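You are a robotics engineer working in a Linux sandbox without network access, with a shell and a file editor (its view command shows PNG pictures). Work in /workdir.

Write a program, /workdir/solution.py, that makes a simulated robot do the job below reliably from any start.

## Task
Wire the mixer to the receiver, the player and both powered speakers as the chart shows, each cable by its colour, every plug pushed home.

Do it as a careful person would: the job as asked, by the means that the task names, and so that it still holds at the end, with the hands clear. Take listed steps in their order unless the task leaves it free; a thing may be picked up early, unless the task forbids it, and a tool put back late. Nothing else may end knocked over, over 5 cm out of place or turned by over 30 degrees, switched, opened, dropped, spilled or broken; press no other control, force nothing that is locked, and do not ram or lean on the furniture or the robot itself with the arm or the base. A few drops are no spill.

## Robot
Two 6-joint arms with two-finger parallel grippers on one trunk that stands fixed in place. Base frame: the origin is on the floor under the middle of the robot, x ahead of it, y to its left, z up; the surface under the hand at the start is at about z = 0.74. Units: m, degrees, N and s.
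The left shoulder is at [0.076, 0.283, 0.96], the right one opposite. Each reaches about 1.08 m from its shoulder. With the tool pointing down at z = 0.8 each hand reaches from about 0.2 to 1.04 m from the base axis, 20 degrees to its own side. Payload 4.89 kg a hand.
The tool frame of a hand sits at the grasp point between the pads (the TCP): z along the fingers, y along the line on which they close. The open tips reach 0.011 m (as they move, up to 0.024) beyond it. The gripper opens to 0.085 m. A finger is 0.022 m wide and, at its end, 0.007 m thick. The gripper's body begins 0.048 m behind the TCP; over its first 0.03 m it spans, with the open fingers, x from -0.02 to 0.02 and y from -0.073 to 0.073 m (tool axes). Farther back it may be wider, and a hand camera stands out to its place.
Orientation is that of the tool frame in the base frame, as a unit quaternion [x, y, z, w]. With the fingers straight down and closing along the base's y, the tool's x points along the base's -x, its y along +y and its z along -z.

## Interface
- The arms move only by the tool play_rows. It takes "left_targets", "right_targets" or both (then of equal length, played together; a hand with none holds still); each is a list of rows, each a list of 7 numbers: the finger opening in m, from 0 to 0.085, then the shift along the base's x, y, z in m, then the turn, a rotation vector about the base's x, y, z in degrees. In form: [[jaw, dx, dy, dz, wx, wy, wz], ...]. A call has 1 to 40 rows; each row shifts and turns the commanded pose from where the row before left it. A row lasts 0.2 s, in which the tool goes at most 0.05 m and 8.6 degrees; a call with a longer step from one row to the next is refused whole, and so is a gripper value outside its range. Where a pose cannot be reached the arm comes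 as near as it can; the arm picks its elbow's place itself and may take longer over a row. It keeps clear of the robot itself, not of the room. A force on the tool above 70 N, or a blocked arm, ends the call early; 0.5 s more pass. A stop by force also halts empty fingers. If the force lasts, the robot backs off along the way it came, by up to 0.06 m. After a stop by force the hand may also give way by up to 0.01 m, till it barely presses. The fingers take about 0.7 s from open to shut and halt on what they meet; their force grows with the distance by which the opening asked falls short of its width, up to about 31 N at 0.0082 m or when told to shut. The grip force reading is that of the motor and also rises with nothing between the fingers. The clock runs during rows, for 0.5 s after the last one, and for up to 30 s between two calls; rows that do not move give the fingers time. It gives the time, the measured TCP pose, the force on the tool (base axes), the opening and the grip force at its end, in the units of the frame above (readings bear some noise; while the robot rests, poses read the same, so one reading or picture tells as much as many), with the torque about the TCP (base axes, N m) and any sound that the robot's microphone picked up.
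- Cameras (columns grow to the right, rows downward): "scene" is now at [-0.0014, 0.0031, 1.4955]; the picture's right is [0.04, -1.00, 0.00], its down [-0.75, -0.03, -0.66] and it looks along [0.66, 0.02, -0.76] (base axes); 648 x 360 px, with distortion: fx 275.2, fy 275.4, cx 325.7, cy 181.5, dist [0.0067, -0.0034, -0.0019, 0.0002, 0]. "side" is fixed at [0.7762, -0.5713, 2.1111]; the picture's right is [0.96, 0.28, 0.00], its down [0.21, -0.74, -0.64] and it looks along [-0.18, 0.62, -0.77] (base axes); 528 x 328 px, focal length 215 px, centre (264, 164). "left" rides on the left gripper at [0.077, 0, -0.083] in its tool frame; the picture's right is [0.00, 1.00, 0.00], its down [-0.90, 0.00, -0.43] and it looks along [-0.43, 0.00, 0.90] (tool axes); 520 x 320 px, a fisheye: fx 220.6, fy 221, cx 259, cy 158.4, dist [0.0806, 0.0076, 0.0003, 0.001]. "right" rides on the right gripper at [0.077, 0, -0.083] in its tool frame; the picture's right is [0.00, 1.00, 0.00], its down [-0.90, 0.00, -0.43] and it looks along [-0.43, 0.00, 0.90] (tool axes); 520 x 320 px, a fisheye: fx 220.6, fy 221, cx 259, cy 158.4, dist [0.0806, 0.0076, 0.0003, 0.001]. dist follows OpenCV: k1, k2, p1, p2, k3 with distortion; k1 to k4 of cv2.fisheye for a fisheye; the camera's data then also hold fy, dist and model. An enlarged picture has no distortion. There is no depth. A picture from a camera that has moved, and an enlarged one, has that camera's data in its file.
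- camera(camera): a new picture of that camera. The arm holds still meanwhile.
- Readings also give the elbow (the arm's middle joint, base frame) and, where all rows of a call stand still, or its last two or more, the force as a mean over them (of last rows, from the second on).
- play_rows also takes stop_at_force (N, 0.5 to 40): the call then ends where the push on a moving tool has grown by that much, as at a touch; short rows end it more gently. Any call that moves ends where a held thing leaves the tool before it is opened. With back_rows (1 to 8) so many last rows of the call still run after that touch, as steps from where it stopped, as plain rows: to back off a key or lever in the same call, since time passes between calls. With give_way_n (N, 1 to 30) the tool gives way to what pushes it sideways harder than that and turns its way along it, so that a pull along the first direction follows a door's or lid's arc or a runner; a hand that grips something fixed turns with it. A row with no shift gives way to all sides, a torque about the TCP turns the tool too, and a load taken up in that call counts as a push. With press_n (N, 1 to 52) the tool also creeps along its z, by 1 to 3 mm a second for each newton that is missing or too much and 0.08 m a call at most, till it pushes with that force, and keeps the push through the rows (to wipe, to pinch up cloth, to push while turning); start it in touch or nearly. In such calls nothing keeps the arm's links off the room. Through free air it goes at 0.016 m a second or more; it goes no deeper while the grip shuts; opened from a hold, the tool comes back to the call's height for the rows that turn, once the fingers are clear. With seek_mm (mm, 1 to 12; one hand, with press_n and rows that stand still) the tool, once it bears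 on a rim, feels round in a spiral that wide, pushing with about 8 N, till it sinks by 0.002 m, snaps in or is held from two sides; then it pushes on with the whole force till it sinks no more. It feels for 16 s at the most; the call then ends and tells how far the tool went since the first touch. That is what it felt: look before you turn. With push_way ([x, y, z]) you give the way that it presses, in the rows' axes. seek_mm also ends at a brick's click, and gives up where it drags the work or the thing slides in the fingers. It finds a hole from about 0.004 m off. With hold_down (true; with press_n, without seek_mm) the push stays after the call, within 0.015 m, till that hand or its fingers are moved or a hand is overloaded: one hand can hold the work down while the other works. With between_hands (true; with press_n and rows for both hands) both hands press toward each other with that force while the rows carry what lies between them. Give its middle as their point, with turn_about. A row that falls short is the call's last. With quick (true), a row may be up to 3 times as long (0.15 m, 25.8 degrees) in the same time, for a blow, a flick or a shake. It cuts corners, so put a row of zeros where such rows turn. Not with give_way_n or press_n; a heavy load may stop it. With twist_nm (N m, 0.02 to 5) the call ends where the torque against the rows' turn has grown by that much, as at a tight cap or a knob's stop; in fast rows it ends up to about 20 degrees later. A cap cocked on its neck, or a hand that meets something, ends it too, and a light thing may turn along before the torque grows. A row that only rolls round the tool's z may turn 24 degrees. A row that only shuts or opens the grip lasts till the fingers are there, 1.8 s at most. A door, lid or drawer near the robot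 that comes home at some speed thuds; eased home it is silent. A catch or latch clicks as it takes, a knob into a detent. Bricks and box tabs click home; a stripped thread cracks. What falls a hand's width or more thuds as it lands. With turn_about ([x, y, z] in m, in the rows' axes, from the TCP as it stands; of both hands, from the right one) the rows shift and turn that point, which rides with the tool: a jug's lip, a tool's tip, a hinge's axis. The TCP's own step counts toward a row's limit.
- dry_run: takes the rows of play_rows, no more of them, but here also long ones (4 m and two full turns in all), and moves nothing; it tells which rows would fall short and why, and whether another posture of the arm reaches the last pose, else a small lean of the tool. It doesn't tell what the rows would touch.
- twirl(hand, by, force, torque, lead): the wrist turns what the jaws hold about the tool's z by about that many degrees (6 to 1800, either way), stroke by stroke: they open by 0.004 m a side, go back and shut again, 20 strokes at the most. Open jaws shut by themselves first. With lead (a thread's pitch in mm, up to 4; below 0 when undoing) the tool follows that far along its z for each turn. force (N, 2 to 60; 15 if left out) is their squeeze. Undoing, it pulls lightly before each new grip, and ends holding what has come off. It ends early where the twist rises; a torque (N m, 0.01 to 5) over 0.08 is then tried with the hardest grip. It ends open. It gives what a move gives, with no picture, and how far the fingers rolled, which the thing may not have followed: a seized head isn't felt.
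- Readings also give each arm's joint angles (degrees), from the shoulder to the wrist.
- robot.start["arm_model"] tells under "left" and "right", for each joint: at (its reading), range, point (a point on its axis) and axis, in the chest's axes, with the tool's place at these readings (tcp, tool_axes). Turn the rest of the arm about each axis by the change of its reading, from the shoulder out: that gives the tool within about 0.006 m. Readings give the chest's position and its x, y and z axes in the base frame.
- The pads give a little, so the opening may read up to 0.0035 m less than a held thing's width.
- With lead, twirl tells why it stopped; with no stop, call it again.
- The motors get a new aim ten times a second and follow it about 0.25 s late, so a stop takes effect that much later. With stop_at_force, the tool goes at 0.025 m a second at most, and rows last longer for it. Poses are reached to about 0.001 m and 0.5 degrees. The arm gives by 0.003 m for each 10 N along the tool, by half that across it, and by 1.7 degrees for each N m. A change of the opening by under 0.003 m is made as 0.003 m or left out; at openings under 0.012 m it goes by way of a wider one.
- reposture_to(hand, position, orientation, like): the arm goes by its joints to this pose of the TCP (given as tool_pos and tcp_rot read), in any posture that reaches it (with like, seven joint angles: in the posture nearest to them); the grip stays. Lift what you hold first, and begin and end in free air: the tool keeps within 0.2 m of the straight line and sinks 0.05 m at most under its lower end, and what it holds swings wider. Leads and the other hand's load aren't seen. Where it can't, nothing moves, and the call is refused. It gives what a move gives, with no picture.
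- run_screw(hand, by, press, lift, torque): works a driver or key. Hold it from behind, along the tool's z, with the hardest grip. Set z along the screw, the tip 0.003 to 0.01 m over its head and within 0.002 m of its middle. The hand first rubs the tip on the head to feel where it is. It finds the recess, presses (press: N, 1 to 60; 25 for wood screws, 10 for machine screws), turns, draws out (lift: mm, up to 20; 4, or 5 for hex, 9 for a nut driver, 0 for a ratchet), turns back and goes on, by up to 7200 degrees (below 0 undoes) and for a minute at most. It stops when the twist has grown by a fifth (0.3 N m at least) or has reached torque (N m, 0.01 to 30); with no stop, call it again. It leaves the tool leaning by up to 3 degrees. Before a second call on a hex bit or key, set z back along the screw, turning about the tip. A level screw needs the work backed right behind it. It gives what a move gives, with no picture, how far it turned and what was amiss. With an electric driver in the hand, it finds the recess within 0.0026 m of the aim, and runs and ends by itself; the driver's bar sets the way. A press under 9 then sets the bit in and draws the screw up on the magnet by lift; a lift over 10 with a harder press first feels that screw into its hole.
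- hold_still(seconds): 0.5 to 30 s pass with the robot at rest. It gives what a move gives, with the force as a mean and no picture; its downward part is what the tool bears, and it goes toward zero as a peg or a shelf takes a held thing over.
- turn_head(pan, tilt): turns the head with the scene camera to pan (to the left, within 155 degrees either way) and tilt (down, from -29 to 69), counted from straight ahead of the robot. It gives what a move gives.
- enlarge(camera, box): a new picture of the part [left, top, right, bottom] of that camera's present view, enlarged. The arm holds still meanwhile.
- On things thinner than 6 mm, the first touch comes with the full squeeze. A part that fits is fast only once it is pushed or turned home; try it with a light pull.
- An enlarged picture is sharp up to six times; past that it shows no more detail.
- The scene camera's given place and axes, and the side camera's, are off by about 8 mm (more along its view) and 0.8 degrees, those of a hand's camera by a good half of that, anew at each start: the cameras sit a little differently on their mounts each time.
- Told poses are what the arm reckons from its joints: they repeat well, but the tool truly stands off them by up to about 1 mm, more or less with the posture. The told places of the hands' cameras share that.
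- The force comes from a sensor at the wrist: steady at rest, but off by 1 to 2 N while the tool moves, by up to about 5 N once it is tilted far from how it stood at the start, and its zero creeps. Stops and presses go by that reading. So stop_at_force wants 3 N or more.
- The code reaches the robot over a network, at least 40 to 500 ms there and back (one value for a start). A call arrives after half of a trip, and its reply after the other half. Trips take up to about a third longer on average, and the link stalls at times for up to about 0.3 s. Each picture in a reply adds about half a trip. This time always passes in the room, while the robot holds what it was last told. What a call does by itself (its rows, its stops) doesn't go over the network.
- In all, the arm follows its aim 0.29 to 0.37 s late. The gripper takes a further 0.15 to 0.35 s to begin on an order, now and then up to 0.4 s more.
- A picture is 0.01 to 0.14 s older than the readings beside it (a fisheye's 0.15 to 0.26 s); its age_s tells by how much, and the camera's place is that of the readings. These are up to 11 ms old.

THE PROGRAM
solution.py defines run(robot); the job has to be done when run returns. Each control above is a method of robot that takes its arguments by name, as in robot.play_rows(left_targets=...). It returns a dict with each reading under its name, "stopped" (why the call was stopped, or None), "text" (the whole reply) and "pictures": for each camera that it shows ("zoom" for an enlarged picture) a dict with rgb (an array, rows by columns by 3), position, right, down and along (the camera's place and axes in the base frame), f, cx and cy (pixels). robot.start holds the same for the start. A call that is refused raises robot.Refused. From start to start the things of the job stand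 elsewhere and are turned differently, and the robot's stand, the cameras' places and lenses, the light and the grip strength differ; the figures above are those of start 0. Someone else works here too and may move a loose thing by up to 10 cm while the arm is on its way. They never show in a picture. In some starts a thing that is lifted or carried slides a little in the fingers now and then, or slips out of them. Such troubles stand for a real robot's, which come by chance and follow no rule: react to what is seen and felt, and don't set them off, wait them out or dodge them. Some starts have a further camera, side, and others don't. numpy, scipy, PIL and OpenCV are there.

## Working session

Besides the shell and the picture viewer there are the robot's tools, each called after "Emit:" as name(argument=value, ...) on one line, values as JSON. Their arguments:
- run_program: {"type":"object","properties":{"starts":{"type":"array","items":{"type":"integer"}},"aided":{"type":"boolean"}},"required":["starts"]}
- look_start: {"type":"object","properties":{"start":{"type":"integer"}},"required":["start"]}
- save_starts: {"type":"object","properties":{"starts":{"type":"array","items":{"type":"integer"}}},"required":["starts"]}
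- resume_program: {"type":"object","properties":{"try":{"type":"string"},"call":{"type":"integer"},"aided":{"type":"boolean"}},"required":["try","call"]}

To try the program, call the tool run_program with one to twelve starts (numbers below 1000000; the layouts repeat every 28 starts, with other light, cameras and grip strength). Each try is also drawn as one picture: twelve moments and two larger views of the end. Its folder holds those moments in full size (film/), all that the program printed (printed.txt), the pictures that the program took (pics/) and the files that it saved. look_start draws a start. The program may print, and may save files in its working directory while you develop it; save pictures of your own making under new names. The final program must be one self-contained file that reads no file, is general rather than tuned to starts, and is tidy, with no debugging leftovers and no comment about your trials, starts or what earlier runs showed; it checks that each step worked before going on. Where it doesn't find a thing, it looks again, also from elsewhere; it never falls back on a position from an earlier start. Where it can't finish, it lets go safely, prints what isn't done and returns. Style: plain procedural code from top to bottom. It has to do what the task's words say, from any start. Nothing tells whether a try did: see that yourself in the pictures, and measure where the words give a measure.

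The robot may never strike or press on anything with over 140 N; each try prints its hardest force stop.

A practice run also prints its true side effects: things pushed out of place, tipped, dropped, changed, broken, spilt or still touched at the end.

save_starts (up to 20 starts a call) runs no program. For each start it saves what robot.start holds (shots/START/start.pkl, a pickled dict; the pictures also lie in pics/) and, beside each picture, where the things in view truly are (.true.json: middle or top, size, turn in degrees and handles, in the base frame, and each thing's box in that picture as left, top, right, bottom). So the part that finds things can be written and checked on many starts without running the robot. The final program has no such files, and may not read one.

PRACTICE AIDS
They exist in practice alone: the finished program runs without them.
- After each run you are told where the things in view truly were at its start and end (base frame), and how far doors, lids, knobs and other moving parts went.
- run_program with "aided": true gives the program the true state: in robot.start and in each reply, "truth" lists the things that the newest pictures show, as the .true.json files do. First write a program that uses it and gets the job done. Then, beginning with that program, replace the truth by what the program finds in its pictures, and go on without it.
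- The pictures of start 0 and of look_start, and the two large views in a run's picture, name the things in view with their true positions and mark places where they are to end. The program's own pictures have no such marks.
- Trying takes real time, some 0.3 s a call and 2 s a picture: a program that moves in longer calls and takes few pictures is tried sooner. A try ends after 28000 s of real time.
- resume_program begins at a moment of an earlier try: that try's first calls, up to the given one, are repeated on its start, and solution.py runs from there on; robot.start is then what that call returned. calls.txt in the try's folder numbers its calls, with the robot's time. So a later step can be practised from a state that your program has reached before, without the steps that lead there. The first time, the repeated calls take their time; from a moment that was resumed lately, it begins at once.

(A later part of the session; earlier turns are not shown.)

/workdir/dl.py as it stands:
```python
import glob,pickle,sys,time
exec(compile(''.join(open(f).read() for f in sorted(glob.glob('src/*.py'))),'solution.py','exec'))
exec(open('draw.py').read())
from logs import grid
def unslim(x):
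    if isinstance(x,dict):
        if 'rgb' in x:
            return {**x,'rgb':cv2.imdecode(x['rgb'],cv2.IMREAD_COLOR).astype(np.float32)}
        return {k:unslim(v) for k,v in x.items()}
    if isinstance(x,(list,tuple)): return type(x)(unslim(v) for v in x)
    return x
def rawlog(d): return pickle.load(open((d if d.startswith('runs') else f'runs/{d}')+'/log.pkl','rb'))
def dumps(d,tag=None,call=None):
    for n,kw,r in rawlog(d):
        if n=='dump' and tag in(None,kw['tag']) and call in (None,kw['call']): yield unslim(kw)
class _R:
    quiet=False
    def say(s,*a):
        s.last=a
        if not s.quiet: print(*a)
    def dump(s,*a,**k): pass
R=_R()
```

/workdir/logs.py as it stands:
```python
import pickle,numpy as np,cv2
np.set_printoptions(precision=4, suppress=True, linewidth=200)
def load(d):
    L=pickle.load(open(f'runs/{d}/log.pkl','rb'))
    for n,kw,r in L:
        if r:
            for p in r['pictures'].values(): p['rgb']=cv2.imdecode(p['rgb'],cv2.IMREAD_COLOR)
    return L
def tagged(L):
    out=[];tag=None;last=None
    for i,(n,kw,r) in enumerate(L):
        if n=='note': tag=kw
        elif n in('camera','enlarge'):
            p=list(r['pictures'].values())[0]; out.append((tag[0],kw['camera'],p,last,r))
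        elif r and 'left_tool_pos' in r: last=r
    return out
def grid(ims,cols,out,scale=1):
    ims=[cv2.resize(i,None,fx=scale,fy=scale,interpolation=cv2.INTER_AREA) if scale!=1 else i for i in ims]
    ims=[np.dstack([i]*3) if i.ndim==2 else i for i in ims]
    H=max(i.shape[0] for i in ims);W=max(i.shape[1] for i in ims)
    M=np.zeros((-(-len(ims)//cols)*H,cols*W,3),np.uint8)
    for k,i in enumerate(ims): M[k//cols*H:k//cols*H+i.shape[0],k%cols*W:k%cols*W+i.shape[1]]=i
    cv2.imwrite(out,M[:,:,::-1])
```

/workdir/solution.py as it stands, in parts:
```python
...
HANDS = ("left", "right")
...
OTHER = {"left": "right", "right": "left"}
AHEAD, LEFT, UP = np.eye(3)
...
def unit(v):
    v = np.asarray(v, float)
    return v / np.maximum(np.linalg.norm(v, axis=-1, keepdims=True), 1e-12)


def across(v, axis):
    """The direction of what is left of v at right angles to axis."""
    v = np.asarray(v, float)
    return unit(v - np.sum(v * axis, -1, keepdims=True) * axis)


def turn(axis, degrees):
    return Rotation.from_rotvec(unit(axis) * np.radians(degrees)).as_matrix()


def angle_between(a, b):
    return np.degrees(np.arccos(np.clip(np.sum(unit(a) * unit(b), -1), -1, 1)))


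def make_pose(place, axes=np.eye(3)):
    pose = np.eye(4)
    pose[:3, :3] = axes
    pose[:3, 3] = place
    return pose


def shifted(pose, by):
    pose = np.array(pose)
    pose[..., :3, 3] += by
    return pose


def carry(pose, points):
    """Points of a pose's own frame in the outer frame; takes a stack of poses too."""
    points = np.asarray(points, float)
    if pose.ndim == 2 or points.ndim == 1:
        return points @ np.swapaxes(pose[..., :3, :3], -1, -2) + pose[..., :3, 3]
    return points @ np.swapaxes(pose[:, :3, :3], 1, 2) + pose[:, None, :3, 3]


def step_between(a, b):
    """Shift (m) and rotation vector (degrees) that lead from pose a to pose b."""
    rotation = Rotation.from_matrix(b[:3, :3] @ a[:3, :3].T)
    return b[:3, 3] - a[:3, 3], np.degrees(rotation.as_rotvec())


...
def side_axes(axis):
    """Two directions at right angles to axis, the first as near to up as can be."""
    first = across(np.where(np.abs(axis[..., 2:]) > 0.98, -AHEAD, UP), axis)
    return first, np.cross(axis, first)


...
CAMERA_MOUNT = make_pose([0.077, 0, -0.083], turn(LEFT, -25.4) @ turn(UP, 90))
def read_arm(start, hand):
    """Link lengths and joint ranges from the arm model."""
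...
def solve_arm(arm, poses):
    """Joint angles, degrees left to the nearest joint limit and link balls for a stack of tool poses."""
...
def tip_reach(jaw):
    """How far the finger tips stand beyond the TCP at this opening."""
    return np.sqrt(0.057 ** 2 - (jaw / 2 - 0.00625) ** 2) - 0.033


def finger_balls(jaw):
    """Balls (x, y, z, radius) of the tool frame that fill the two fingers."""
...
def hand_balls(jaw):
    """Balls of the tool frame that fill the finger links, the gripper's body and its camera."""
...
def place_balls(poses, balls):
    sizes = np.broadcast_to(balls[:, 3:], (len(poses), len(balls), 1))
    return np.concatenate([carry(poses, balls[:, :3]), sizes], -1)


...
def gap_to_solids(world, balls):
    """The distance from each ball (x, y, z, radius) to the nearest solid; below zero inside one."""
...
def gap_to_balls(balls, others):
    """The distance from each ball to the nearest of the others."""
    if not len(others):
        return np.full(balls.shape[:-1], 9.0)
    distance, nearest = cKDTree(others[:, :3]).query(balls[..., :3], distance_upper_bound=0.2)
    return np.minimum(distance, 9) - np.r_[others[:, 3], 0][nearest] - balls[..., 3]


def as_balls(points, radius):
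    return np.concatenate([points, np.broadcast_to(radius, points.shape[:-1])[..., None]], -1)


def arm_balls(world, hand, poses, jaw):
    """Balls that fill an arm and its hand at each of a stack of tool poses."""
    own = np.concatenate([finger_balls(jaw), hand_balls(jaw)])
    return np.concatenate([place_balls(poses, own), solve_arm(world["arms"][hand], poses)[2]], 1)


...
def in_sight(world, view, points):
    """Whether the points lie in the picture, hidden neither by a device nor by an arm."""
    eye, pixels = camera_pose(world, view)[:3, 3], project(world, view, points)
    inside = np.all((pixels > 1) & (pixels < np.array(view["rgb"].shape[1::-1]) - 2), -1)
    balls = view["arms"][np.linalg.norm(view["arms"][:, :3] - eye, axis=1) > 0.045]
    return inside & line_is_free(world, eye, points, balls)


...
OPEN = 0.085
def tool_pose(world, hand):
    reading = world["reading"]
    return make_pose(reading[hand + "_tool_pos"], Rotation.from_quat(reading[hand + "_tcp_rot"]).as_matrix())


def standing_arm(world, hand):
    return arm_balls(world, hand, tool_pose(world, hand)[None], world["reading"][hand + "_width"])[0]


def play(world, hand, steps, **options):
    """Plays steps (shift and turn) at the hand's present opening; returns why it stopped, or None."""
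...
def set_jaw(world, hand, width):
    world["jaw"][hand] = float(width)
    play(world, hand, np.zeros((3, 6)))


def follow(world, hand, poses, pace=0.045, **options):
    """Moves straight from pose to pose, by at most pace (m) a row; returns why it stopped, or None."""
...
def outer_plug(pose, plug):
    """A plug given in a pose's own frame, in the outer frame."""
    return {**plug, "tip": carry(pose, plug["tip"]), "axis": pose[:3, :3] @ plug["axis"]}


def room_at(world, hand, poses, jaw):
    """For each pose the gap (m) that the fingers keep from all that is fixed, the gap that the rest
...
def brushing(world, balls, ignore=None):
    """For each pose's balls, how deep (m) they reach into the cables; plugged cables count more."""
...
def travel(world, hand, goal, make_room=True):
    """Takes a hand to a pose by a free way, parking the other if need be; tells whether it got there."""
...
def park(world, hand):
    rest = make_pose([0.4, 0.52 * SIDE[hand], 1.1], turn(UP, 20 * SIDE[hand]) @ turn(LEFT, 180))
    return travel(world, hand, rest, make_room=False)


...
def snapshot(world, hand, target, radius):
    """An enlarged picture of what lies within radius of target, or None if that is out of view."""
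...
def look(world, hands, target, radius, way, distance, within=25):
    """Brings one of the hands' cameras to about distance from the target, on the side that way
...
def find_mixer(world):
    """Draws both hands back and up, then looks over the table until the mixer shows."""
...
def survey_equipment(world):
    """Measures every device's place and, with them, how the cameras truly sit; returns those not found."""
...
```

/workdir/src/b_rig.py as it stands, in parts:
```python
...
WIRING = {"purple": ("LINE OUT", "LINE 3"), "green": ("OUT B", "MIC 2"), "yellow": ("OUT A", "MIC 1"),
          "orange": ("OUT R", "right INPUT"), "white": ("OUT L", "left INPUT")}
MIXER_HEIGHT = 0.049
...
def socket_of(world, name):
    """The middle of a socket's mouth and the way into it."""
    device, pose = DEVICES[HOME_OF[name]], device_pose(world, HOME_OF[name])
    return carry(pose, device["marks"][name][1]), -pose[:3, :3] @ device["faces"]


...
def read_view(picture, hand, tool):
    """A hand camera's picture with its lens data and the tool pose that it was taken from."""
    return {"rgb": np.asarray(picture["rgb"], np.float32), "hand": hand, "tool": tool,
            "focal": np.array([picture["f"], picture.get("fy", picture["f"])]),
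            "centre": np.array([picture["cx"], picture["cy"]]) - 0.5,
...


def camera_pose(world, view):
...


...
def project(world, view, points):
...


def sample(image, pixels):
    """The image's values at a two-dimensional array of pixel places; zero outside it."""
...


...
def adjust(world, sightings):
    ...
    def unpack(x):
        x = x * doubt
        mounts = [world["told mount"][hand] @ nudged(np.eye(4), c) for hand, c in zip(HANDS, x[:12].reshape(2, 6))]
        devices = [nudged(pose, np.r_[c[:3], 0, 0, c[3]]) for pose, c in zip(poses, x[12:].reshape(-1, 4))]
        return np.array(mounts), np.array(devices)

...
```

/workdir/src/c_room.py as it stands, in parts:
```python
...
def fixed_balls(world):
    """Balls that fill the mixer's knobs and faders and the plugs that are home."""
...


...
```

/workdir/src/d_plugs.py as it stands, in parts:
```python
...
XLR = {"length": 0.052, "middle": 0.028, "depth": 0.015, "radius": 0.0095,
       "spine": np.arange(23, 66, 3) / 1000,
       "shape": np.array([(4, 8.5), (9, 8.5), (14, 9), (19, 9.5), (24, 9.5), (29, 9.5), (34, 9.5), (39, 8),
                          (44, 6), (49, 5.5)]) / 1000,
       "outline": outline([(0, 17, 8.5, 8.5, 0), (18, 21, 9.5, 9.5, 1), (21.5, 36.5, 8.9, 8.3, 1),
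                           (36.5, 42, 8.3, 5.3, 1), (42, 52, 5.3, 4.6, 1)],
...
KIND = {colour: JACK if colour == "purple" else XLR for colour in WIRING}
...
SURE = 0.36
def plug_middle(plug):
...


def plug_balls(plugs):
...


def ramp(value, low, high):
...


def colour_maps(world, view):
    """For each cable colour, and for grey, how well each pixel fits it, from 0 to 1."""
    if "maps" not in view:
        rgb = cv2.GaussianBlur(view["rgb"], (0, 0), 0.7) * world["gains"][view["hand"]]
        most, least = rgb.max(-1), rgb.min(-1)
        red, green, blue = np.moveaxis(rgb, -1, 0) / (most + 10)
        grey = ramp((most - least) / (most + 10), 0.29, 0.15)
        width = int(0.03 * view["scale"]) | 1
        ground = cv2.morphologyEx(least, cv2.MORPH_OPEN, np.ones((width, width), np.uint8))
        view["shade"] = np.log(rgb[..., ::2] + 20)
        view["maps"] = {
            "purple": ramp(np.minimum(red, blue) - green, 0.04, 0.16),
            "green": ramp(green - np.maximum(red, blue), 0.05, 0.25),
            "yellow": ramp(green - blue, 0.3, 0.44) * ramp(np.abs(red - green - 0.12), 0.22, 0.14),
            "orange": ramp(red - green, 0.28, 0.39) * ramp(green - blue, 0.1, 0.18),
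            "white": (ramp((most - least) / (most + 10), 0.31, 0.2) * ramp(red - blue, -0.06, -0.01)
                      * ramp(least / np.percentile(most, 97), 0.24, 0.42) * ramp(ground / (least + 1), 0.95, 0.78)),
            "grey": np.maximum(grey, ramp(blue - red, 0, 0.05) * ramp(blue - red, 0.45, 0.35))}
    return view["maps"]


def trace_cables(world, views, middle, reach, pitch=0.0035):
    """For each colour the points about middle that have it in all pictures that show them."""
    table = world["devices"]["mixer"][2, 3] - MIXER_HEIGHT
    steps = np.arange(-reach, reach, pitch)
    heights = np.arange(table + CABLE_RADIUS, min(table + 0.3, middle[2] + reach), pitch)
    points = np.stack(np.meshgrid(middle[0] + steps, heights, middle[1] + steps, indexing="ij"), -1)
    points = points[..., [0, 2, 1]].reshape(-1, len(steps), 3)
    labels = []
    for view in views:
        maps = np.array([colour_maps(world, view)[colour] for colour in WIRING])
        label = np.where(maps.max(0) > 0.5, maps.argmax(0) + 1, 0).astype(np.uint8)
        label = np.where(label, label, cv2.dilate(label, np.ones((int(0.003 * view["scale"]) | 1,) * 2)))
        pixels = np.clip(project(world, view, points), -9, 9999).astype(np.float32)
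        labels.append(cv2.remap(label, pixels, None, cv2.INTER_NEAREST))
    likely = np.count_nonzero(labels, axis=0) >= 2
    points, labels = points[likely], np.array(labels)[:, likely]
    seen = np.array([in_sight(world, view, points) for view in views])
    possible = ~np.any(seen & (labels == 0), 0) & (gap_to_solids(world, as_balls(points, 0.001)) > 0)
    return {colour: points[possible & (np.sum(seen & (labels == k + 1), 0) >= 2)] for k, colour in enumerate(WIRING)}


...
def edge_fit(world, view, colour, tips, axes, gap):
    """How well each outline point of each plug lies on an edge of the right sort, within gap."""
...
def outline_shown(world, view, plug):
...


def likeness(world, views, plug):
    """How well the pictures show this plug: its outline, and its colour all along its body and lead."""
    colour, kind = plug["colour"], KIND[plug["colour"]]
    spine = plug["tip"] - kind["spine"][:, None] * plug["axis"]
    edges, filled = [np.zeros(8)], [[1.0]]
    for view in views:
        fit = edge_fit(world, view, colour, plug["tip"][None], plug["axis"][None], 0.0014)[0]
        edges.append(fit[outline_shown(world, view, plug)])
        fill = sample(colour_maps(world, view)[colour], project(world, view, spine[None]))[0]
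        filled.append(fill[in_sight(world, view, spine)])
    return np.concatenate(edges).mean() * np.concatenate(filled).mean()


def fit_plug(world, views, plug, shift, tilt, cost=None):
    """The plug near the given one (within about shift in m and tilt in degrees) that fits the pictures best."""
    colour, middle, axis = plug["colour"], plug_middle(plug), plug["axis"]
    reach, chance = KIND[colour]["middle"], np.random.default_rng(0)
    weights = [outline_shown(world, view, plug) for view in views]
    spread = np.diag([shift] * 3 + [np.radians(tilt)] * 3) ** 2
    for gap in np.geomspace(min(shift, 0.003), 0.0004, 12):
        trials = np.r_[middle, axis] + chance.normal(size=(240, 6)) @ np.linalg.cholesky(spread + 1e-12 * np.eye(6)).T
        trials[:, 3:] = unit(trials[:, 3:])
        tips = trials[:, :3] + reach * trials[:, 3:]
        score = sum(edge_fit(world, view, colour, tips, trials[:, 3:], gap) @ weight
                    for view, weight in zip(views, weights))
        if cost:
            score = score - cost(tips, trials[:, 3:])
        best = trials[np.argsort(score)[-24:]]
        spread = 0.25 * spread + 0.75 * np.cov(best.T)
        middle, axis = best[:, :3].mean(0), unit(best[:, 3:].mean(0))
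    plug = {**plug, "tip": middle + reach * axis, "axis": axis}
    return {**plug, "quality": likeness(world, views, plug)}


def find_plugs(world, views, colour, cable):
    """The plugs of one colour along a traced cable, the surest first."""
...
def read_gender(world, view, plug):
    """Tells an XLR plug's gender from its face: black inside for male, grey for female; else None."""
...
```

View /workdir/v/m1.png

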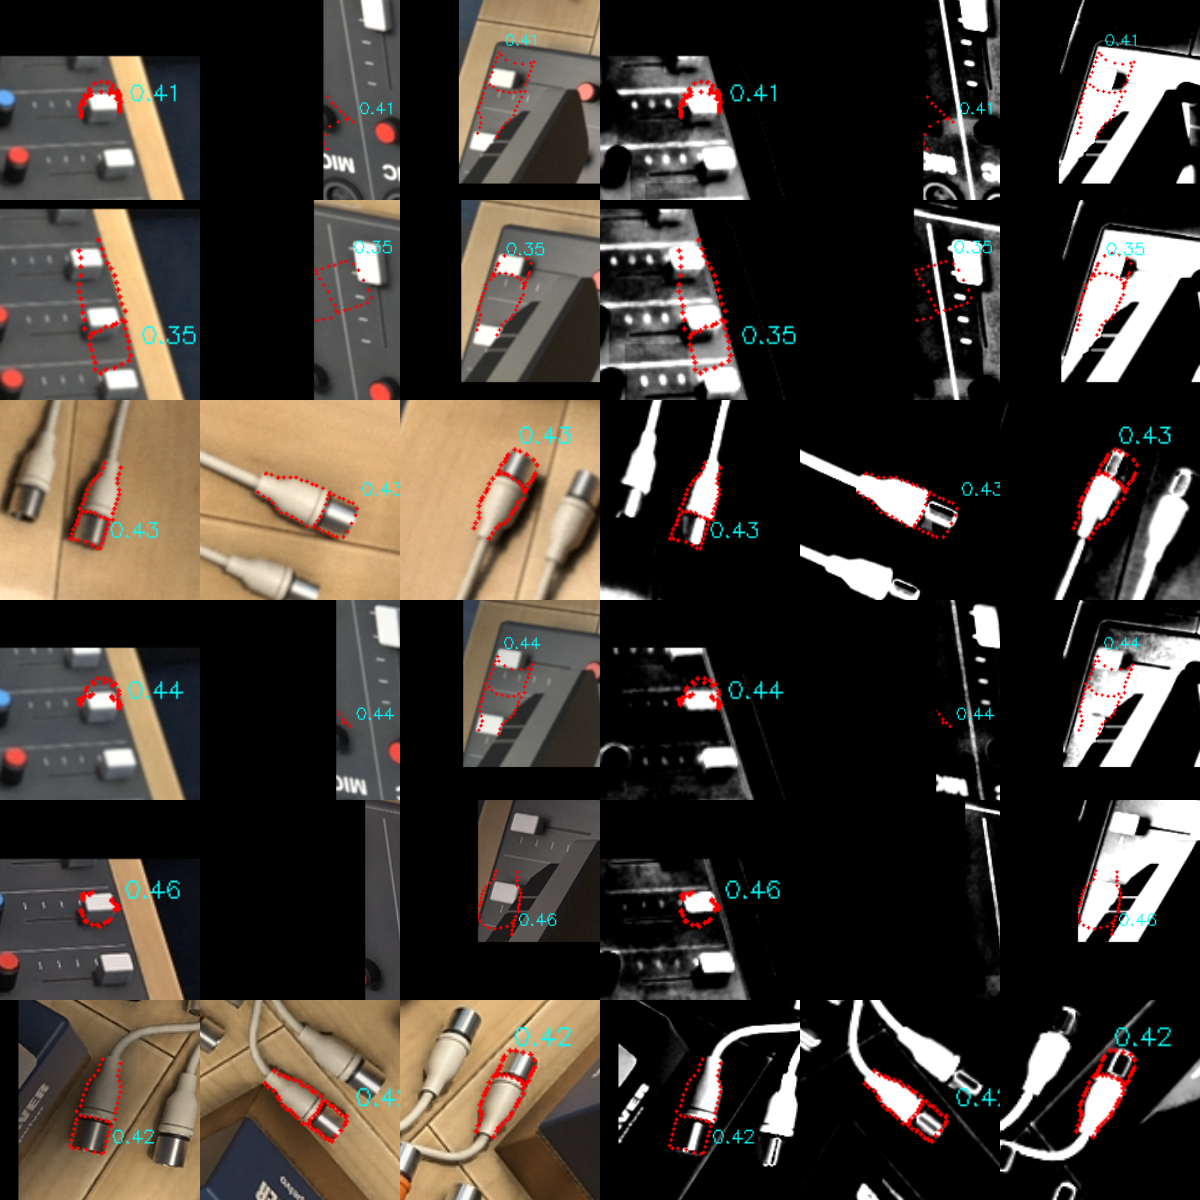

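```bash
cd /workdir && python3 - <<'E'
s=open('src/d_plugs.py').read()
s=s.replace("0.24, 0.42)","0.27, 0.46)")
a=s.index('    edges, filled = [np.zeros(8)]'); b=s.index('def fit_plug(')
s=s[:a]+'''    score, count, filled = 0, 8, [[1.0]]
    for view in views:
        slant = np.linalg.norm(np.cross(unit(camera_pose(world, view)[:3, 3] - plug["tip"]), plug["axis"]))
        weight = outline_shown(world, view, plug) * ramp(slant, 0.2, 0.7)
        score += edge_fit(world, view, colour, plug["tip"][None], plug["axis"][None], 0.0014)[0] @ weight
        count += weight.sum()
        fill = sample(colour_maps(world, view)[colour], project(world, view, spine[None]))[0]
        filled.append(fill[in_sight(world, view, spine)])
    return score / count * np.concatenate(filled).mean()


'''+s[b:]
s=s.replace('''    return {colour: points[possible & (np.sum(seen & (labels == k + 1), 0) >= 2)] for k, colour in enumerate(WIRING)}
''','''    cables = {colour: points[possible & (np.sum(seen & (labels == k + 1), 0) >= 2)] for k, colour in enumerate(WIRING)}
    white = as_balls(cables["white"], 0.006)
    on_print = (gap_to_solids(world, white) < 0) & (white[:, 2] > table + 0.02)
    on_control = gap_to_balls(white, fixed_balls(world)) < 0
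    cables["white"] = long_pieces(cables["white"][~on_print & ~on_control], pitch)
    return cables
''')
s=s.replace('def trace_cables(','''def long_pieces(points, pitch):
    """Those of the points that hang together over more than a plug's length."""
    if not len(points):
        return points
    cells = np.round((points - points.min(0)) / pitch).astype(int)
    filled = np.zeros(cells.max(0) + 1, bool)
    filled[tuple(cells.T)] = True
    pieces = ndimage.label(filled, np.ones((3, 3, 3)))[0]
    spans = np.array([[part.stop - part.start for part in box] for box in ndimage.find_objects(pieces)])
    return points[(np.linalg.norm(spans, axis=1) * pitch > 0.06)[pieces[tuple(cells.T)] - 1]]


def trace_cables(''')
open('src/d_plugs.py','w').write(s)
E
cat > src/f_plan.py <<'E'


# ---------------------------------------------------------------- planning grips

WORKING_LEANS = (36, 46, 56, 66)
STANDOFF = 0.045


def plug_frame(plug):
    """The pose with its origin at the plug's tip and its z along the plug."""
    return make_pose(plug["tip"], np.stack([*side_axes(plug["axis"]), plug["axis"]], 1))


def plug_shift(old, new):
    """The shortest motion that takes one pose of a plug to another."""
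    rotation = turn(np.cross(old["axis"], new["axis"]), angle_between(old["axis"], new["axis"]))
    return make_pose(new["tip"] - rotation @ old["tip"], rotation)


def seated_plug(world, colour, socket):
    mouth, way = socket_of(world, socket)
    return {"colour": colour, "tip": mouth + KIND[colour]["depth"] * way, "axis": way}


def backed_off(poses, by):
    return shifted(poses, -by * poses[..., :3, 2])


def clutter_near(world, plug):
    """Points of the cables and loose plugs round a plug, without the plug itself and its own lead."""
    kind, points = KIND[plug["colour"]], [np.zeros((0, 3))]
    lead = as_balls(plug["tip"] - (kind["length"] + np.array([[0.002], [0.01], [0.018]])) * plug["axis"], 0.004)
    own = np.concatenate([plug_balls([plug]), lead])
    for colour, cable in world["cables"].items():
        margin = 0.007 if colour == plug["colour"] else 0.0015
        points.append(cable[gap_to_balls(as_balls(cable, margin), own) > 0])
    for other in itertools.chain(*world["plugs"].values()):
        if np.linalg.norm(plug_middle(other) - plug_middle(plug)) > 0.01:
            balls = plug_balls([other])[:, None]
            corners = np.array(list(itertools.product((-0.57, 0.57), repeat=3)))
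            points.append((balls[..., :3] + balls[..., 3:] * corners).reshape(-1, 3))
    points = np.concatenate(points)
    return points[np.linalg.norm(points - plug_middle(plug), axis=1) < 0.1]


def caught_by_fingers(poses, jaws, points):
    """For each pose, how many of the points lie between the fingers or in their way."""
    local = carry(np.linalg.inv(poses), points)
    return np.sum((np.abs(local[..., 0]) < 0.0115) & (np.abs(local[..., 1]) < np.reshape(jaws, (-1, 1)) / 2 + 0.007)
                  & (local[..., 2] < 0.022) & (local[..., 2] > -0.05), 1)


def grips_on(world, plug, leans, fronts):
    """Grips on a plug, the best for each side and lean, as (cost, pose, jaw, lean). lean is the angle of the
    tool to the plug, front the distance of the fingers from its tip, bite how far they reach past its axis."""
    axis, width = plug["axis"], 2 * KIND[plug["colour"]]["radius"]
    up, side = side_axes(axis)
    ways = list(itertools.product(leans, [-8, 8, *range(-180, 180, 15)]))
    depths = list(itertools.product(fronts, [0.015, 0.013, 0.011, *np.arange(0.0098, 0.003, -0.0007)], (0.013, 0.006)))
    lean, roll, front, bite, slack = np.array([way + depth for way in ways for depth in depths]).T[..., None]
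    sin, cos = np.abs(np.sin(np.radians(lean))), np.cos(np.radians(lean))
    out = np.cos(np.radians(roll)) * up + np.sin(np.radians(roll)) * side
    z, x = cos * axis - sin * out, np.sign(lean) * (sin * axis + cos * out)
    end = plug["tip"] - (front + 0.011 * sin) * axis - (bite - 0.011 * np.abs(cos)) * out
    poses = np.tile(np.eye(4), (len(end), 1, 1))
    poses[:, :3] = np.stack([x, np.cross(z, x), z, end - tip_reach(width) * z], -1)
    jaws = width + slack[:, 0]
    cost = (0.012 / bite[:, 0]) ** 2 + 0.005 / slack[:, 0] + caught_by_fingers(poses, jaws, clutter_near(world, plug)) / 7
    for jaw in np.unique(jaws):
        balls = place_balls(poses[jaws == jaw], np.concatenate([finger_balls(width), finger_balls(jaw)]))
        gap = np.minimum(gap_to_solids(world, balls), gap_to_balls(balls, fixed_balls(world))).min(1)
        cost[jaws == jaw] += np.where(gap > 0.0002, 0, np.inf)
    best = cost.reshape(len(ways), -1).argmin(1) + np.arange(len(ways)) * len(depths)
    return [(cost[k], poses[k], jaws[k], lean[k, 0]) for k in best if np.isfinite(cost[k])]


def arm_costs(world, hand, poses, jaw, ignore=None):
    """What it costs to bring the hand along its z to each pose; endless where that can't be done."""
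    cost = np.zeros(len(poses))
    for stack in (poses, backed_off(poses, STANDOFF)):
        fingers, rest, angles = room_at(world, hand, stack, jaw)
        cost += np.where((rest > 0.002) & (fingers > -0.0005), ramp(rest, 0.008, 0.002), np.inf)
        cost += 60 * brushing(world, place_balls(stack, hand_balls(jaw)), ignore)
        cost += ramp(solve_arm(world["arms"][hand], stack)[1], 18, 3) + np.abs(angles[:, 0]) / 120
    return cost


def seat_poses(world, hand, held, socket):
    """Tool poses, all round, that hold the plug home in the socket, and what each costs."""
    home = seated_plug(world, held["colour"], socket)
    rolls = np.array([make_pose(0, turn(UP, roll)) for roll in range(0, 360, 10)])
    poses = plug_frame(home) @ rolls @ np.linalg.inv(plug_frame(held))
    jaw = 2 * KIND[held["colour"]]["radius"] + 0.008
    others = np.concatenate([np.zeros((0, 3))] + [p for c, p in world["cables"].items() if c != held["colour"]])
    others = others[np.linalg.norm(others - home["tip"], axis=1) < 0.12]
    usual = angle_between(across(-poses[:, :3, 2], home["axis"]), side_axes(home["axis"])[0])
    return poses, (arm_costs(world, hand, poses, jaw, held["colour"]) + caught_by_fingers(poses, jaw, others) / 15
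                   + usual / 60)


def plan_grips(world, plug, socket):
    """Grips from which the plug can go straight into the socket, as (cost, hand, pose, jaw), the best first."""
    grips = grips_on(world, plug, WORKING_LEANS, [KIND[plug["colour"]]["depth"] + 0.004])
    plans = []
    for hand, lean in itertools.product(HANDS, WORKING_LEANS):
        some = [grip for grip in grips if grip[3] == lean]
        if some:
            costs, poses, jaws, _ = map(np.array, zip(*some))
            held = outer_plug(np.linalg.inv(poses[np.argmin(costs)]), plug)
            costs += arm_costs(world, hand, poses, jaws.min()) + seat_poses(world, hand, held, socket)[1].min()
            plans += [(cost + abs(lean - 48) / 15, hand, pose, jaw) for cost, pose, jaw in zip(costs, poses, jaws)]
    return sorted((plan for plan in plans if np.isfinite(plan[0])), key=lambda plan: plan[0])


def plan_any_grips(world, plug):
    """Grips that will do to carry the plug somewhere else, the best first."""
    kind = KIND[plug["colour"]]
    grips = grips_on(world, plug, (46, 66, 90, 114, -66, -90, -114, -134), kind["middle"] - np.array([0.011, 0.019]))
    if not grips:
        return []
    costs, poses, jaws, _ = map(np.array, zip(*grips))
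    plans = [(cost, hand, pose, jaw) for hand in HANDS
             for cost, pose, jaw in zip(costs + arm_costs(world, hand, poses, jaws.min()), poses, jaws)]
    return sorted((plan for plan in plans if np.isfinite(plan[0])), key=lambda plan: plan[0])


def resting_places(world, plug, socket):
    """Poses of the plug on the open table from which a hand could take it to the socket, with their costs."""
    colour, kind, mixer = plug["colour"], KIND[plug["colour"]], world["devices"]["mixer"]
    spots = carry(mixer, [(x, y, kind["radius"] - MIXER_HEIGHT) for x in np.arange(-0.12, 0.15, 0.04)
                          for y in np.arange(-0.42, 0.43, 0.04)])
    others = as_balls(np.concatenate([np.zeros((0, 3))] + [p for c, p in world["cables"].items() if c != colour]), 0.0)
    free = gap_to_solids(world, as_balls(spots + 0.04 * UP, 0.044)) > 0
    free &= gap_to_balls(as_balls(spots, 0.045), others) > 0
    for end in WIRING[colour]:
        if end in world["seated"]:
            free &= np.linalg.norm(spots - socket_of(world, end)[0], axis=1) < (0.36 if colour == "white" else 0.27)
    rests = [{**plug, "axis": axis, "tip": spot + kind["middle"] * axis}
             for spot in spots[free] for axis in (turn(UP, k) @ AHEAD for k in range(0, 360, 30))]
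    if not rests:
        return [], []
    frames = np.array([plug_frame(rest) for rest in rests])
    bare = {**world, "cables": {}, "plugs": {}}
    _, pose, jaw, _ = min(grips_on(bare, rests[0], [46], [kind["depth"] + 0.004]), key=lambda grip: grip[0])
    held, poses = outer_plug(np.linalg.inv(pose), rests[0]), frames @ np.linalg.inv(frames[0]) @ pose
    costs = np.min([arm_costs(world, hand, poses, jaw, colour) + seat_poses(world, hand, held, socket)[1].min()
                    for hand in HANDS], 0)
    lead = place_balls(frames, np.array([(0.02, 0, -back, 0.02) for back in (0.07, 0.1, 0.13, 0.16)]))
    return rests, costs + 0.5 * np.sum(gap_to_solids(world, lead) < 0, 1)


def plan_rest(world, hand, held, places):
    """The cost and tool pose of the best of the places on which to lay a held plug."""
    rests, costs = places
    side = across(-UP, held["axis"])
    frame = make_pose(held["tip"], np.stack([side, np.cross(held["axis"], side), held["axis"]], 1))
    poses = shifted(np.array([plug_frame(rest) for rest in rests]) @ np.linalg.inv(frame), 0.002 * UP)
    jaw = 2 * KIND[held["colour"]]["radius"] + 0.008
    poses[:, 2, 3] += np.maximum(0.002 - gap_to_solids(world, place_balls(poses, finger_balls(jaw))).min(1), 0)
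    return poses, costs + arm_costs(world, hand, poses, jaw, held["colour"])
E
cat > src/g_work.py <<'E'


# ---------------------------------------------------------------- keeping track of the cables

def settled(world, plug):
    """The plug, at its exact height and level if it lies flat on the table."""
    kind, middle = KIND[plug["colour"]], plug_middle(plug)
    level = world["devices"]["mixer"][2, 3] - MIXER_HEIGHT + kind["radius"]
    if middle[2] > level + 0.002 or abs(plug["axis"][2]) > 0.07:
        return plug
    axis = across(plug["axis"], UP)
    return {**plug, "axis": axis, "tip": np.r_[middle[:2], level] + kind["middle"] * axis}


def survey_cables(world, middle, swing=0):
    """Looks at the place from three sides and brings the record of cables and loose plugs up to date."""
    ways = [turn(UP, swing) @ way for way in ((0.15, 0.55, 1), (-0.65, 0, 1), (0.15, -0.55, 1), (0, 0, 1), (-1, 0.6, 1))]
    views = []
    for way in ways:
        view = look(world, HANDS, middle, 0.21, way, 0.38) if len(views) < 3 else None
        views += [view] if view else []
    if len(views) < 2:
        return views

    def unseen(points):
        shown = np.sum([in_sight(world, view, points) for view in views], 0) >= 2
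        return ~shown | (np.abs(points - middle).max(-1) > 0.235)

    for colour, cable in trace_cables(world, views, middle, 0.24).items():
        old = world["cables"].get(colour, cable)
        world["cables"][colour] = np.concatenate([cable, old[unseen(old)]])
        wanted = len(open_sockets(world, colour))
        found = [{**settled(world, plug), "views": views} for plug in
                 (find_plugs(world, views, colour, cable) if wanted else [])]
        kept = [plug for plug in world["plugs"].get(colour, []) if unseen(plug_balls([plug])[:, :3]).any()
                and gap_to_balls(plug_balls([plug]), plug_balls(found)).min() > -0.007]
        world["plugs"][colour] = sorted(found + kept, key=lambda plug: -plug["quality"])[:wanted]
    R.say('survey', rig(world, middle), len(views), {c: [round(float(p['quality']), 2) for p in P] for c, P in world['plugs'].items() if P})  # dev
    R.dump('survey', world, views=views, mid=middle)  # dev
    return views


def open_sockets(world, colour):
    return [socket for socket in WIRING[colour] if socket not in world["seated"]]


def locate(world, colour):
    """Searches until the cable's loose plugs are on record: first where it was last, then all over."""
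    spots = [(0.03, 0.25, -0.03), (0.03, -0.25, -0.03), (0.03, 0, 0.02), (-0.15, 0.2, -0.03), (-0.15, -0.2, -0.03),
             (0, 0.48, -0.03), (0, -0.48, -0.03)]
    spots = list(carry(world["devices"]["mixer"], spots))
    if colour in world["last seen"]:
        last = world["last seen"][colour]
        spots = [last] + sorted(spots, key=lambda spot: np.linalg.norm(spot - last))
    for count, spot in enumerate(spots):
        found = len(world["plugs"].get(colour, []))
        if found >= len(open_sockets(world, colour)) or (found and count >= 2):
            break
        survey_cables(world, spot, 35 * (world["tries"][colour] % 3 - 1) * (world["tries"][colour] > 1))
    return world["plugs"].get(colour, [])


def forget(world, colour, near):
    """Drops the record of a cable that has been moved, and notes where to look for it."""
    world["plugs"][colour] = []
    world["cables"].pop(colour, None)
    spot = np.array(near)
    while gap_to_solids(world, as_balls(spot[None], 0.02))[0] < 0:
        spot += [-0.005, 0, 0.005]
    world["last seen"][colour] = spot


def look_at_face(world, hands, plug, way):
    """A close picture of an XLR plug's face and the gender that it shows."""
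    low = plug["tip"] - 0.008 * side_axes(plug["axis"])[0] + 0.002 * plug["axis"]
    view = look(world, hands, low, 0.055, way, 0.22)
    return view, view and read_gender(world, view, plug)


def tell_genders(world, plugs):
    """Notes the genders of an XLR cable's loose plugs, if one of their faces can be seen."""
    for plug in plugs:
        if not any(other.get("gender") for other in plugs):
            view, plug["gender"] = look_at_face(world, HANDS, plug, plug["axis"] + 0.9 * side_axes(plug["axis"])[0])
            R.say('face', plug['colour'], rig(world, plug['tip']), bool(view), plug['gender'])  # dev
    for plug, other in itertools.permutations(plugs, 2):
        if other.get("gender"):
            plug["gender"] = "male" if other["gender"] == "female" else "female"


def sockets_for(world, plug):
    """The free sockets that this plug may be meant for."""
    output, inlet = WIRING[plug["colour"]]
    free = open_sockets(world, plug["colour"])
    return {"female": [output], "male": [inlet]}.get(plug.get("gender"), free) if len(free) > 1 else free


# ---------------------------------------------------------------- handling plugs

def is_holding(world, hand):
    width = 2 * KIND[world["held"][hand]["colour"]]["radius"]
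    return width - 0.006 < world["reading"][hand + "_width"] < width + 0.002


def let_go(world, hand):
    """Opens the fingers a little and draws the hand back along its own length."""
    world["held"].pop(hand, None)
    set_jaw(world, hand, min(max(world["reading"][hand + "_width"] + 0.011, 0.022), OPEN))
    pose = tool_pose(world, hand)
    follow(world, hand, [shifted(backed_off(pose, STANDOFF), 0.004 * UP)], 0.012)


def check_place(world, hand, plug):
    """The plug as the hand's camera sees it now from close by, or None if it isn't there any more."""
    view = snapshot(world, hand, plug_middle(plug), 0.05)
    if not view:
        return None
    views = plug["views"] + [view, view]
    seen = fit_plug(world, views, plug, 0.0015, 3)
    R.say('check', round(likeness(world, [view], seen), 2), (seen['tip'] - plug['tip']) * 1000)  # dev
    if likeness(world, [view], seen) < 0.42:
        side = tool_pose(world, hand)[:3, 1]
        way = side * np.sign(side @ (tool_pose(world, OTHER[hand])[:3, 3] - plug["tip"])) + 0.7 * UP
        views = [view, look(world, [OTHER[hand]], plug_middle(plug), 0.06, way, 0.3, 50) or view]
        seen = fit_plug(world, views, fit_plug(world, views, plug, 0.005, 10), 0.002, 4)
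        R.say('recheck', round(seen['quality'], 2), (seen['tip'] - plug['tip']) * 1000)  # dev
    R.dump('check', world, views=views[-2:], plugs=[seen])  # dev
    return settled(world, seen) if seen["quality"] > SURE else None


def pick_up(world, plug, hand, pose, jaw):
    """Takes the plug in the planned grip and lifts it a little; tells whether it is held."""
    world["jaw"][hand] = float(jaw)
    if gap_to_balls(arm_balls(world, hand, pose[None], jaw), standing_arm(world, OTHER[hand])).min() < 0.04:
        park(world, OTHER[hand])
    seen = travel(world, hand, backed_off(pose, STANDOFF)) and check_place(world, hand, plug)
    if not seen:
        R.say('pick: no travel' if seen is False else 'pick: not there')  # dev
        return False
    pose = plug_shift(plug, seen) @ pose
    width = 2 * KIND[plug["colour"]]["radius"]
    fingers, rest, _ = room_at(world, hand, pose[None], width)
    if min(fingers[0], rest[0]) < -0.004:
        R.say('pick: no room', fingers, rest)  # dev
        return False
    pose = shifted(pose, max(0, -fingers[0]) * UP)
    follow(world, hand, [backed_off(pose, 0.028)], 0.012)
    follow(world, hand, [pose], 0.004, stop_at_force=8)
    short = np.linalg.norm(tool_pose(world, hand)[:3, 3] - pose[:3, 3])
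    R.say('reached', (tool_pose(world, hand)[:3, 3] - pose[:3, 3]) * 1000, world['reading'][hand + '_ft_force'])  # dev
    if short > 0.007:
        follow(world, hand, [backed_off(pose, STANDOFF)], 0.012)
        return False
    set_jaw(world, hand, 0)
    R.say('shut', world['reading'][hand + '_width'], world['reading'][hand + '_grasp_force'], world['reading'][hand + '_ft_force'])  # dev
    held = outer_plug(np.linalg.inv(tool_pose(world, hand)), seen)
    world["held"][hand] = {**held, "tip": held["tip"] * [1, 0, 1], "axis": unit(held["axis"] * [1, 0, 1])}
    if is_holding(world, hand):
        follow(world, hand, [shifted(backed_off(pose, 0.012), 0.02 * UP)], 0.012)
    if not is_holding(world, hand):
        let_go(world, hand)
    return hand in world["held"]


def measure_held(world, hand):
    """Sees how the plug sits in the fingers, by the hand's own camera and the other one from the side."""
    tool = tool_pose(world, hand)
    plug, side = outer_plug(tool, world["held"][hand]), tool[:3, 1]
    middle = plug["tip"] - 0.02 * plug["axis"]
    way = side * np.sign(side @ (world["arms"][OTHER[hand]]["base"] - middle)) + 0.2 * plug["axis"] + 0.6 * UP
    views = [snapshot(world, hand, middle, 0.045), look(world, [OTHER[hand]], middle, 0.05, way, 0.28, 50)]
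    views = [view for view in views if view]

    def off_the_pads(tips, axes):
        middles = tips - KIND[plug["colour"]]["middle"] * axes
        return (((middles - tool[:3, 3]) @ side / 0.001) ** 2 + (axes @ side / 0.03) ** 2
                + np.linalg.norm(middles - plug_middle(plug), axis=1) / 0.005)

    seen = fit_plug(world, views, plug, 0.002, 5, off_the_pads)
    for tilt in (0, -25, 25, -50, 50):
        if seen["quality"] < 0.45:
            pivot = make_pose(plug_middle(plug))
            guess = outer_plug(pivot @ make_pose(0, turn(side, tilt)) @ np.linalg.inv(pivot), plug)
            guess = fit_plug(world, views, fit_plug(world, views, guess, 0.005, 12, off_the_pads), 0.002, 5, off_the_pads)
            seen = max(seen, guess, key=lambda plug: plug["quality"])
    R.say('held', len(views), round(seen['quality'], 2), (seen['tip'] - plug['tip']) @ tool[:3, :3] * 1000, angle_between(seen['axis'], plug['axis']).round(1), world['reading'][hand + '_width'], world['reading'][hand + '_ft_force'])  # dev
    R.dump('held', world, views=views, plugs=[seen], hand=hand)  # dev
    if seen["quality"] > 0.25:
        world["held"][hand] = outer_plug(np.linalg.inv(tool), seen)
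    return seen["quality"] > 0.25


def bring_to(world, hand, socket):
    """Carries the held plug to just before the socket; tells whether it got there."""
    held = world["held"][hand]
    poses, costs = seat_poses(world, hand, held, socket)
    costs += [np.linalg.norm(step_between(tool_pose(world, hand), pose)[1]) / 200 for pose in poses]
    before = -(KIND[held["colour"]]["depth"] + 0.016) * socket_of(world, socket)[1]
    for k in np.argsort(costs)[:8]:
        if np.isfinite(costs[k]) and is_holding(world, hand) and travel(world, hand, shifted(poses[k], before)):
            R.say('brought', socket, round(costs[k], 1), poses[k][:3, 2].round(2))  # dev
            return is_holding(world, hand)
    R.say('bring failed', np.sort(costs)[:3], is_holding(world, hand))  # dev
    return False


def push_home(world, hand, socket):
    """Lines the held plug up, feels it into the socket and pushes until it snaps; tells whether it did."""
    colour = world["held"][hand]["colour"]
    home, depth = seated_plug(world, colour, socket), KIND[colour]["depth"]
    way = home["axis"]

    def held_now():
        return outer_plug(tool_pose(world, hand), world["held"][hand])

    for force in (20, 26, 32):
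        if not (is_holding(world, hand) and measure_held(world, hand)):
            return False
        pose = plug_shift(held_now(), home) @ tool_pose(world, hand)
        fingers, rest, _ = room_at(world, hand, pose[None], world["reading"][hand + "_width"])
        if fingers[0] < -0.005 or rest[0] < 0:
            R.say('push: no room', fingers, rest)  # dev
            return False
        follow(world, hand, [shifted(pose, -(depth + 0.009) * way)], 0.01)
        follow(world, hand, [shifted(pose, -(depth + 0.002) * way)], 0.005)
        world["heard"] = ""
        play(world, hand, np.zeros((3, 6)), press_n=force, seek_mm=4, push_way=way.tolist())
        R.say('pushed', force, ((held_now()['tip'] - home['tip']) * 1000), world['reading'][hand + '_ft_force'])  # dev
        if "snap" in world["heard"]:
            world["seated"][socket] = home
            return True
        left = (home["tip"] - held_now()["tip"]) @ way
        follow(world, hand, [shifted(tool_pose(world, hand), -(depth + 0.016 - left) * way)], 0.005)
    return False


def lay_down(world, hand, socket):
    """Lays the held plug where it is easy to take to its socket, and lets go."""
    plug = outer_plug(tool_pose(world, hand), world["held"][hand])
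    places = resting_places(world, plug, socket)
    if is_holding(world, hand) and places[0]:
        poses, costs = plan_rest(world, hand, world["held"][hand], places)
        steps = [step_between(tool_pose(world, hand), pose) for pose in poses]
        costs += [6 * np.linalg.norm(shift) + np.linalg.norm(rotation) / 80 for shift, rotation in steps]
        for k in np.argsort(costs)[:6]:
            if np.isfinite(costs[k]) and is_holding(world, hand) and travel(world, hand, shifted(poses[k], 0.02 * UP)):
                follow(world, hand, [poses[k]], 0.005, stop_at_force=6)
                break
    plug = outer_plug(tool_pose(world, hand), world["held"][hand])
    R.say('laid', rig(world, plug['tip']), plug['axis'].round(2))  # dev
    let_go(world, hand)
    forget(world, plug["colour"], plug["tip"] - 0.06 * plug["axis"])


def move_aside(world, plugs):
    """Takes one of the plugs in any grip to a place from which it can be plugged in."""
    options = []
    for plug in plugs:
        socket = sockets_for(world, plug)[-1]
        places = resting_places(world, plug, socket)
        for hand in HANDS if places[0] else ():
            for cost, _, pose, jaw in [plan for plan in plan_any_grips(world, plug) if plan[1] == hand][:5]:
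                cost += plan_rest(world, hand, outer_plug(np.linalg.inv(pose), plug), places)[1].min()
                options.append((cost + shunning(world, pose), plug, socket, hand, pose, jaw))
    cost, plug, socket, hand, pose, jaw = min(options, key=lambda option: option[0], default=[np.inf] * 6)
    if np.isfinite(cost):
        R.say('ASIDE', plug['colour'], socket, hand, round(cost, 1), rig(world, plug['tip']), plug['axis'].round(2), pose[:3, 2].round(2), round(jaw, 3))  # dev
        world["tried"].append(pose)
        if pick_up(world, plug, hand, pose, jaw):
            return lay_down(world, hand, socket)
    forget(world, plugs[0]["colour"], plug_middle(plugs[0]))


def shunning(world, pose):
    """A cost for grips like those that have been tried already."""
    return 3 * sum(np.linalg.norm(old[:3, 3] - pose[:3, 3]) < 0.008 and angle_between(old[:3, 2], pose[:3, 2]) < 18
                   for old in world["tried"])


def work_on(world, colour):
    """One go at a cable: plugs one of its ends in, or moves one to where that can be done."""
    world["tries"][colour] += 1
    plugs = locate(world, colour)
    if not plugs:
        R.say('NOT FOUND', colour)  # dev
        return
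    if KIND[colour] is XLR and len(open_sockets(world, colour)) > 1:
        tell_genders(world, plugs)
    options = [(cost + shunning(world, pose) + 3 * (socket != FIRST_END[colour]) * (len(plugs) > 1), plug, socket, hand, pose, jaw)
               for plug in plugs for socket in sockets_for(world, plug)
               for cost, hand, pose, jaw in plan_grips(world, plug, socket)[:40]]
    cost, plug, socket, hand, pose, jaw = min(options, key=lambda option: option[0], default=[np.inf] * 6)
    if cost > 16:
        R.say('no direct grip', colour, cost)  # dev
        return move_aside(world, plugs)
    R.say('GO', colour, socket, hand, round(cost, 1), rig(world, plug['tip']), plug['axis'].round(2), pose[:3, 2].round(2), round(jaw, 3))  # dev
    world["tried"].append(pose)
    if not pick_up(world, plug, hand, pose, jaw):
        return forget(world, colour, plug_middle(plug))
    if bring_to(world, hand, socket) and push_home(world, hand, socket):
        R.say('SEATED', socket)  # dev
        let_go(world, hand)
        mouth, way = socket_of(world, socket)
        forget(world, colour, mouth - 0.04 * way + 0.06 * unit((plug["tip"] - mouth) * [1, 1, 0]))
    else:
        lay_down(world, hand, socket)


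FIRST_END = {"purple": "LINE 3", "green": "MIC 2", "yellow": "MIC 1", "orange": "right INPUT", "white": "left INPUT"}


def run(robot):
    start = robot.start
    world = {"robot": robot, "reading": start, "heard": "", "jaw": dict.fromkeys(HANDS, OPEN),
             "arms": {hand: read_arm(start, hand) for hand in HANDS},
             "lenses": {hand: read_view(start["pictures"][hand], hand, None) for hand in HANDS},
             "mount": dict.fromkeys(HANDS, CAMERA_MOUNT), "gains": {}, "devices": {}, "seated": {}, "cables": {},
             "plugs": {}, "held": {}, "last seen": {}, "tries": dict.fromkeys(WIRING, 0), "tried": []}
    R.world = world  # dev
    if not find_mixer(world) or survey_equipment(world):
        print("The equipment wasn't found; nothing is wired.")
        return
    if round(world['devices']['mixer'][0, 3] / 0.05 - 0.54) % 2: FIRST_END.update(purple='LINE OUT', green='OUT B', yellow='OUT A')  # dev
    for colour in WIRING:
        while open_sockets(world, colour) and world["tries"][colour] < 5:
            if world["plugs"].get(colour):
                forget(world, colour, plug_middle(world["plugs"][colour][0]))
            work_on(world, colour)
    survey_cables(world, carry(world["devices"]["mixer"], [0.04, 0, 0.04]))
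    for hand in HANDS:
        park(world, hand)
    print("Not done:", [socket for colour in WIRING for socket in open_sockets(world, colour)])
E
sed -i 's/world\["told mount"\]\[hand\] @ nudged(np.eye(4), c) for hand, c in zip(HANDS, x\[:12\].reshape(2, 6))/CAMERA_MOUNT @ nudged(np.eye(4), change) for change in x[:12].reshape(2, 6)/' src/b_rig.py
cat >> rec.py <<'E'
def rig(world,p): return (p-world['devices']['mixer'][:3,3]).round(3)
np.set_printoptions(precision=3)
E
cat >> dl.py <<'E'
def rig(world,p): return (p-world['devices']['mixer'][:3,3]).round(3)
E
cat > build.sh <<'E'
cd /workdir && cat src/*.py rec.py > solution.py && python3 -c "import ast;ast.parse(open('solution.py').read())"
E
sh build.sh
cat > t10.py <<'E'
exec(open('dl.py').read())
for run_ in sorted(glob.glob('runs/009*')):
    D=list(dumps(run_,'survey')); w=D[-1]['world']; w['plugs']={}
    for d in D:
        C=trace_cables(w,d['views'],d['mid'],0.24)
        for c in C:
            w['cables'][c]=np.concatenate([w['cables'].get(c,C[c][:0]),C[c]])
            w['plugs'][c]=w['plugs'].get(c,[])+[settled(w,p) for p in find_plugs(w,d['views'],c,C[c])]
    t=time.time(); o=[]
    for c in WIRING:
        o.append(c[0]+':')
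        for p in w['plugs'][c]:
            o.append('/'.join(('%.1f%s'%(P[0][0],P[0][1][0]) if P else '-') for P in [plan_grips(w,p,s) for s in WIRING[c]]))
    print(run_[-7:],*o,round(time.time()-t,1))
t=time.time(); p=w['plugs']['white'][0]; pl=resting_places(w,p,'left INPUT'); G=plan_any_grips(w,p); print(len(pl[0]),len(G),time.time()-t)
for g in G[:3]:
    P,c=plan_rest(w,g[1],outer_plug(np.linalg.inv(g[2]),p),pl); k=np.argmin(c); print(g[0],g[1],c[k],rig(w,pl[0][k]['tip']),pl[0][k]['axis'],time.time()-t)
E
python3 t10.py
```

```text
_start0 p: 7.2l/7.2l 9.5l/9.5l g: -/- -/- y: 11.7l/9.4l 7.7l/7.2l o: -/- 20.4r/22.8r w: 15.3r/16.1r 7.0r/7.9r 4.5
_start1 p: 7.5l/7.3l 5.8l/5.5l g: 7.3l/15.9l -/- y: 6.6l/11.4l 10.2l/14.0l o: 12.1r/12.7r 7.7r/8.3r w: 1.9l/2.4l 4.7r/6.7r 3.9r/5.9r 4.9
start12 p: 5.9l/5.9l 8.6l/8.6l g: 7.9l/11.4l 11.4l/15.8l y: 17.6l/19.3l 24.6l/28.5l o: 8.2r/8.5r -/- w: 8.4r/10.2r 3.9r/5.9r 4.7
start14 p: 7.3l/7.0l 7.8l/7.5l g: 9.2l/8.2l 19.5l/19.8l y: 18.3l/16.8l 20.5l/20.3l o: 11.0r/12.5r -/- w: 3.6r/9.0l 4.9r/16.1l 4.7
_start2 p: 9.3l/7.9l 10.2l/9.2l g: 9.3l/9.3l 11.3l/11.3l y: 34.2l/35.0l 34.1l/33.9l o: -/- 18.6r/19.2r w: 6.8r/7.1r 7.2l/7.5l 7.2
_start3 p: 17.3l/17.9l 7.5l/7.5l g: 23.0l/23.4l -/- y: 7.7l/7.5l 14.2l/13.9l o: 5.1r/4.6r 5.1r/5.0r w: 4.3r/5.2r 4.6r/5.5r 7.5
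_start4 p: 7.4l/7.4l 6.2l/6.1l g: 13.9l/16.6l -/- y: 5.9l/6.7l 7.1l/7.9l o: 11.9r/12.6l -/- w: 2.7r/3.2l 9.9r/11.2l 6.7r/7.7l 10.3
_start5 p: 6.7l/6.6l 10.2l/9.9l g: 14.8l/15.3l 10.9l/11.4l y: 9.1l/10.3l 10.4l/11.6l o: -/- 8.4r/11.4r w: 3.7r/5.9r 3.5r/5.7r 8.5
_start6 p: 8.1l/8.0l 16.5l/17.1l g: -/- 8.8l/10.4l y: 10.9l/13.7l 9.6l/12.6l o: 9.1r/10.5r -/- w: 6.9r/- -/- 9.6
_start7 p: 5.7l/5.7l 5.9l/6.0l g: -/- -/- y: 11.1l/13.7l 7.4l/11.8l o: 31.8r/34.9l -/- w: 5.8r/8.3l 4.8r/7.7l 6.1
_start8 p: 21.4l/17.7l 12.4l/8.3l g: 8.5l/8.7l 8.0l/8.1l y: 15.9l/16.0l 29.0l/29.0l o: 9.4r/4.1r 10.5r/5.2r w: 4.7r/5.2r 4.0r/4.4r 9.0
_start9 p: 15.4l/14.7l 8.0l/7.6l g: 14.5l/14.3l 11.2l/11.0l y: 18.5l/18.4l 9.6l/9.5l o: 6.2r/7.0r 8.5r/11.1r w: 2.8r/3.2r 2.9r/3.3r 7.2
504 55 0.7725405693054199
2.267552327090998 right 0.92778530778587 [-0.107 -0.26  -0.039] [-1.  0.  0.] 0.8943295478820801
2.5592735640141115 right 0.9289526312516952 [-0.107 -0.26  -0.039] [-1.  0.  0.] 1.0188930034637451
2.5592735640141115 right 0.9753447213828164 [-0.063 -0.354 -0.039] [-0.866 -0.5    0.   ] 1.1458470821380615
```

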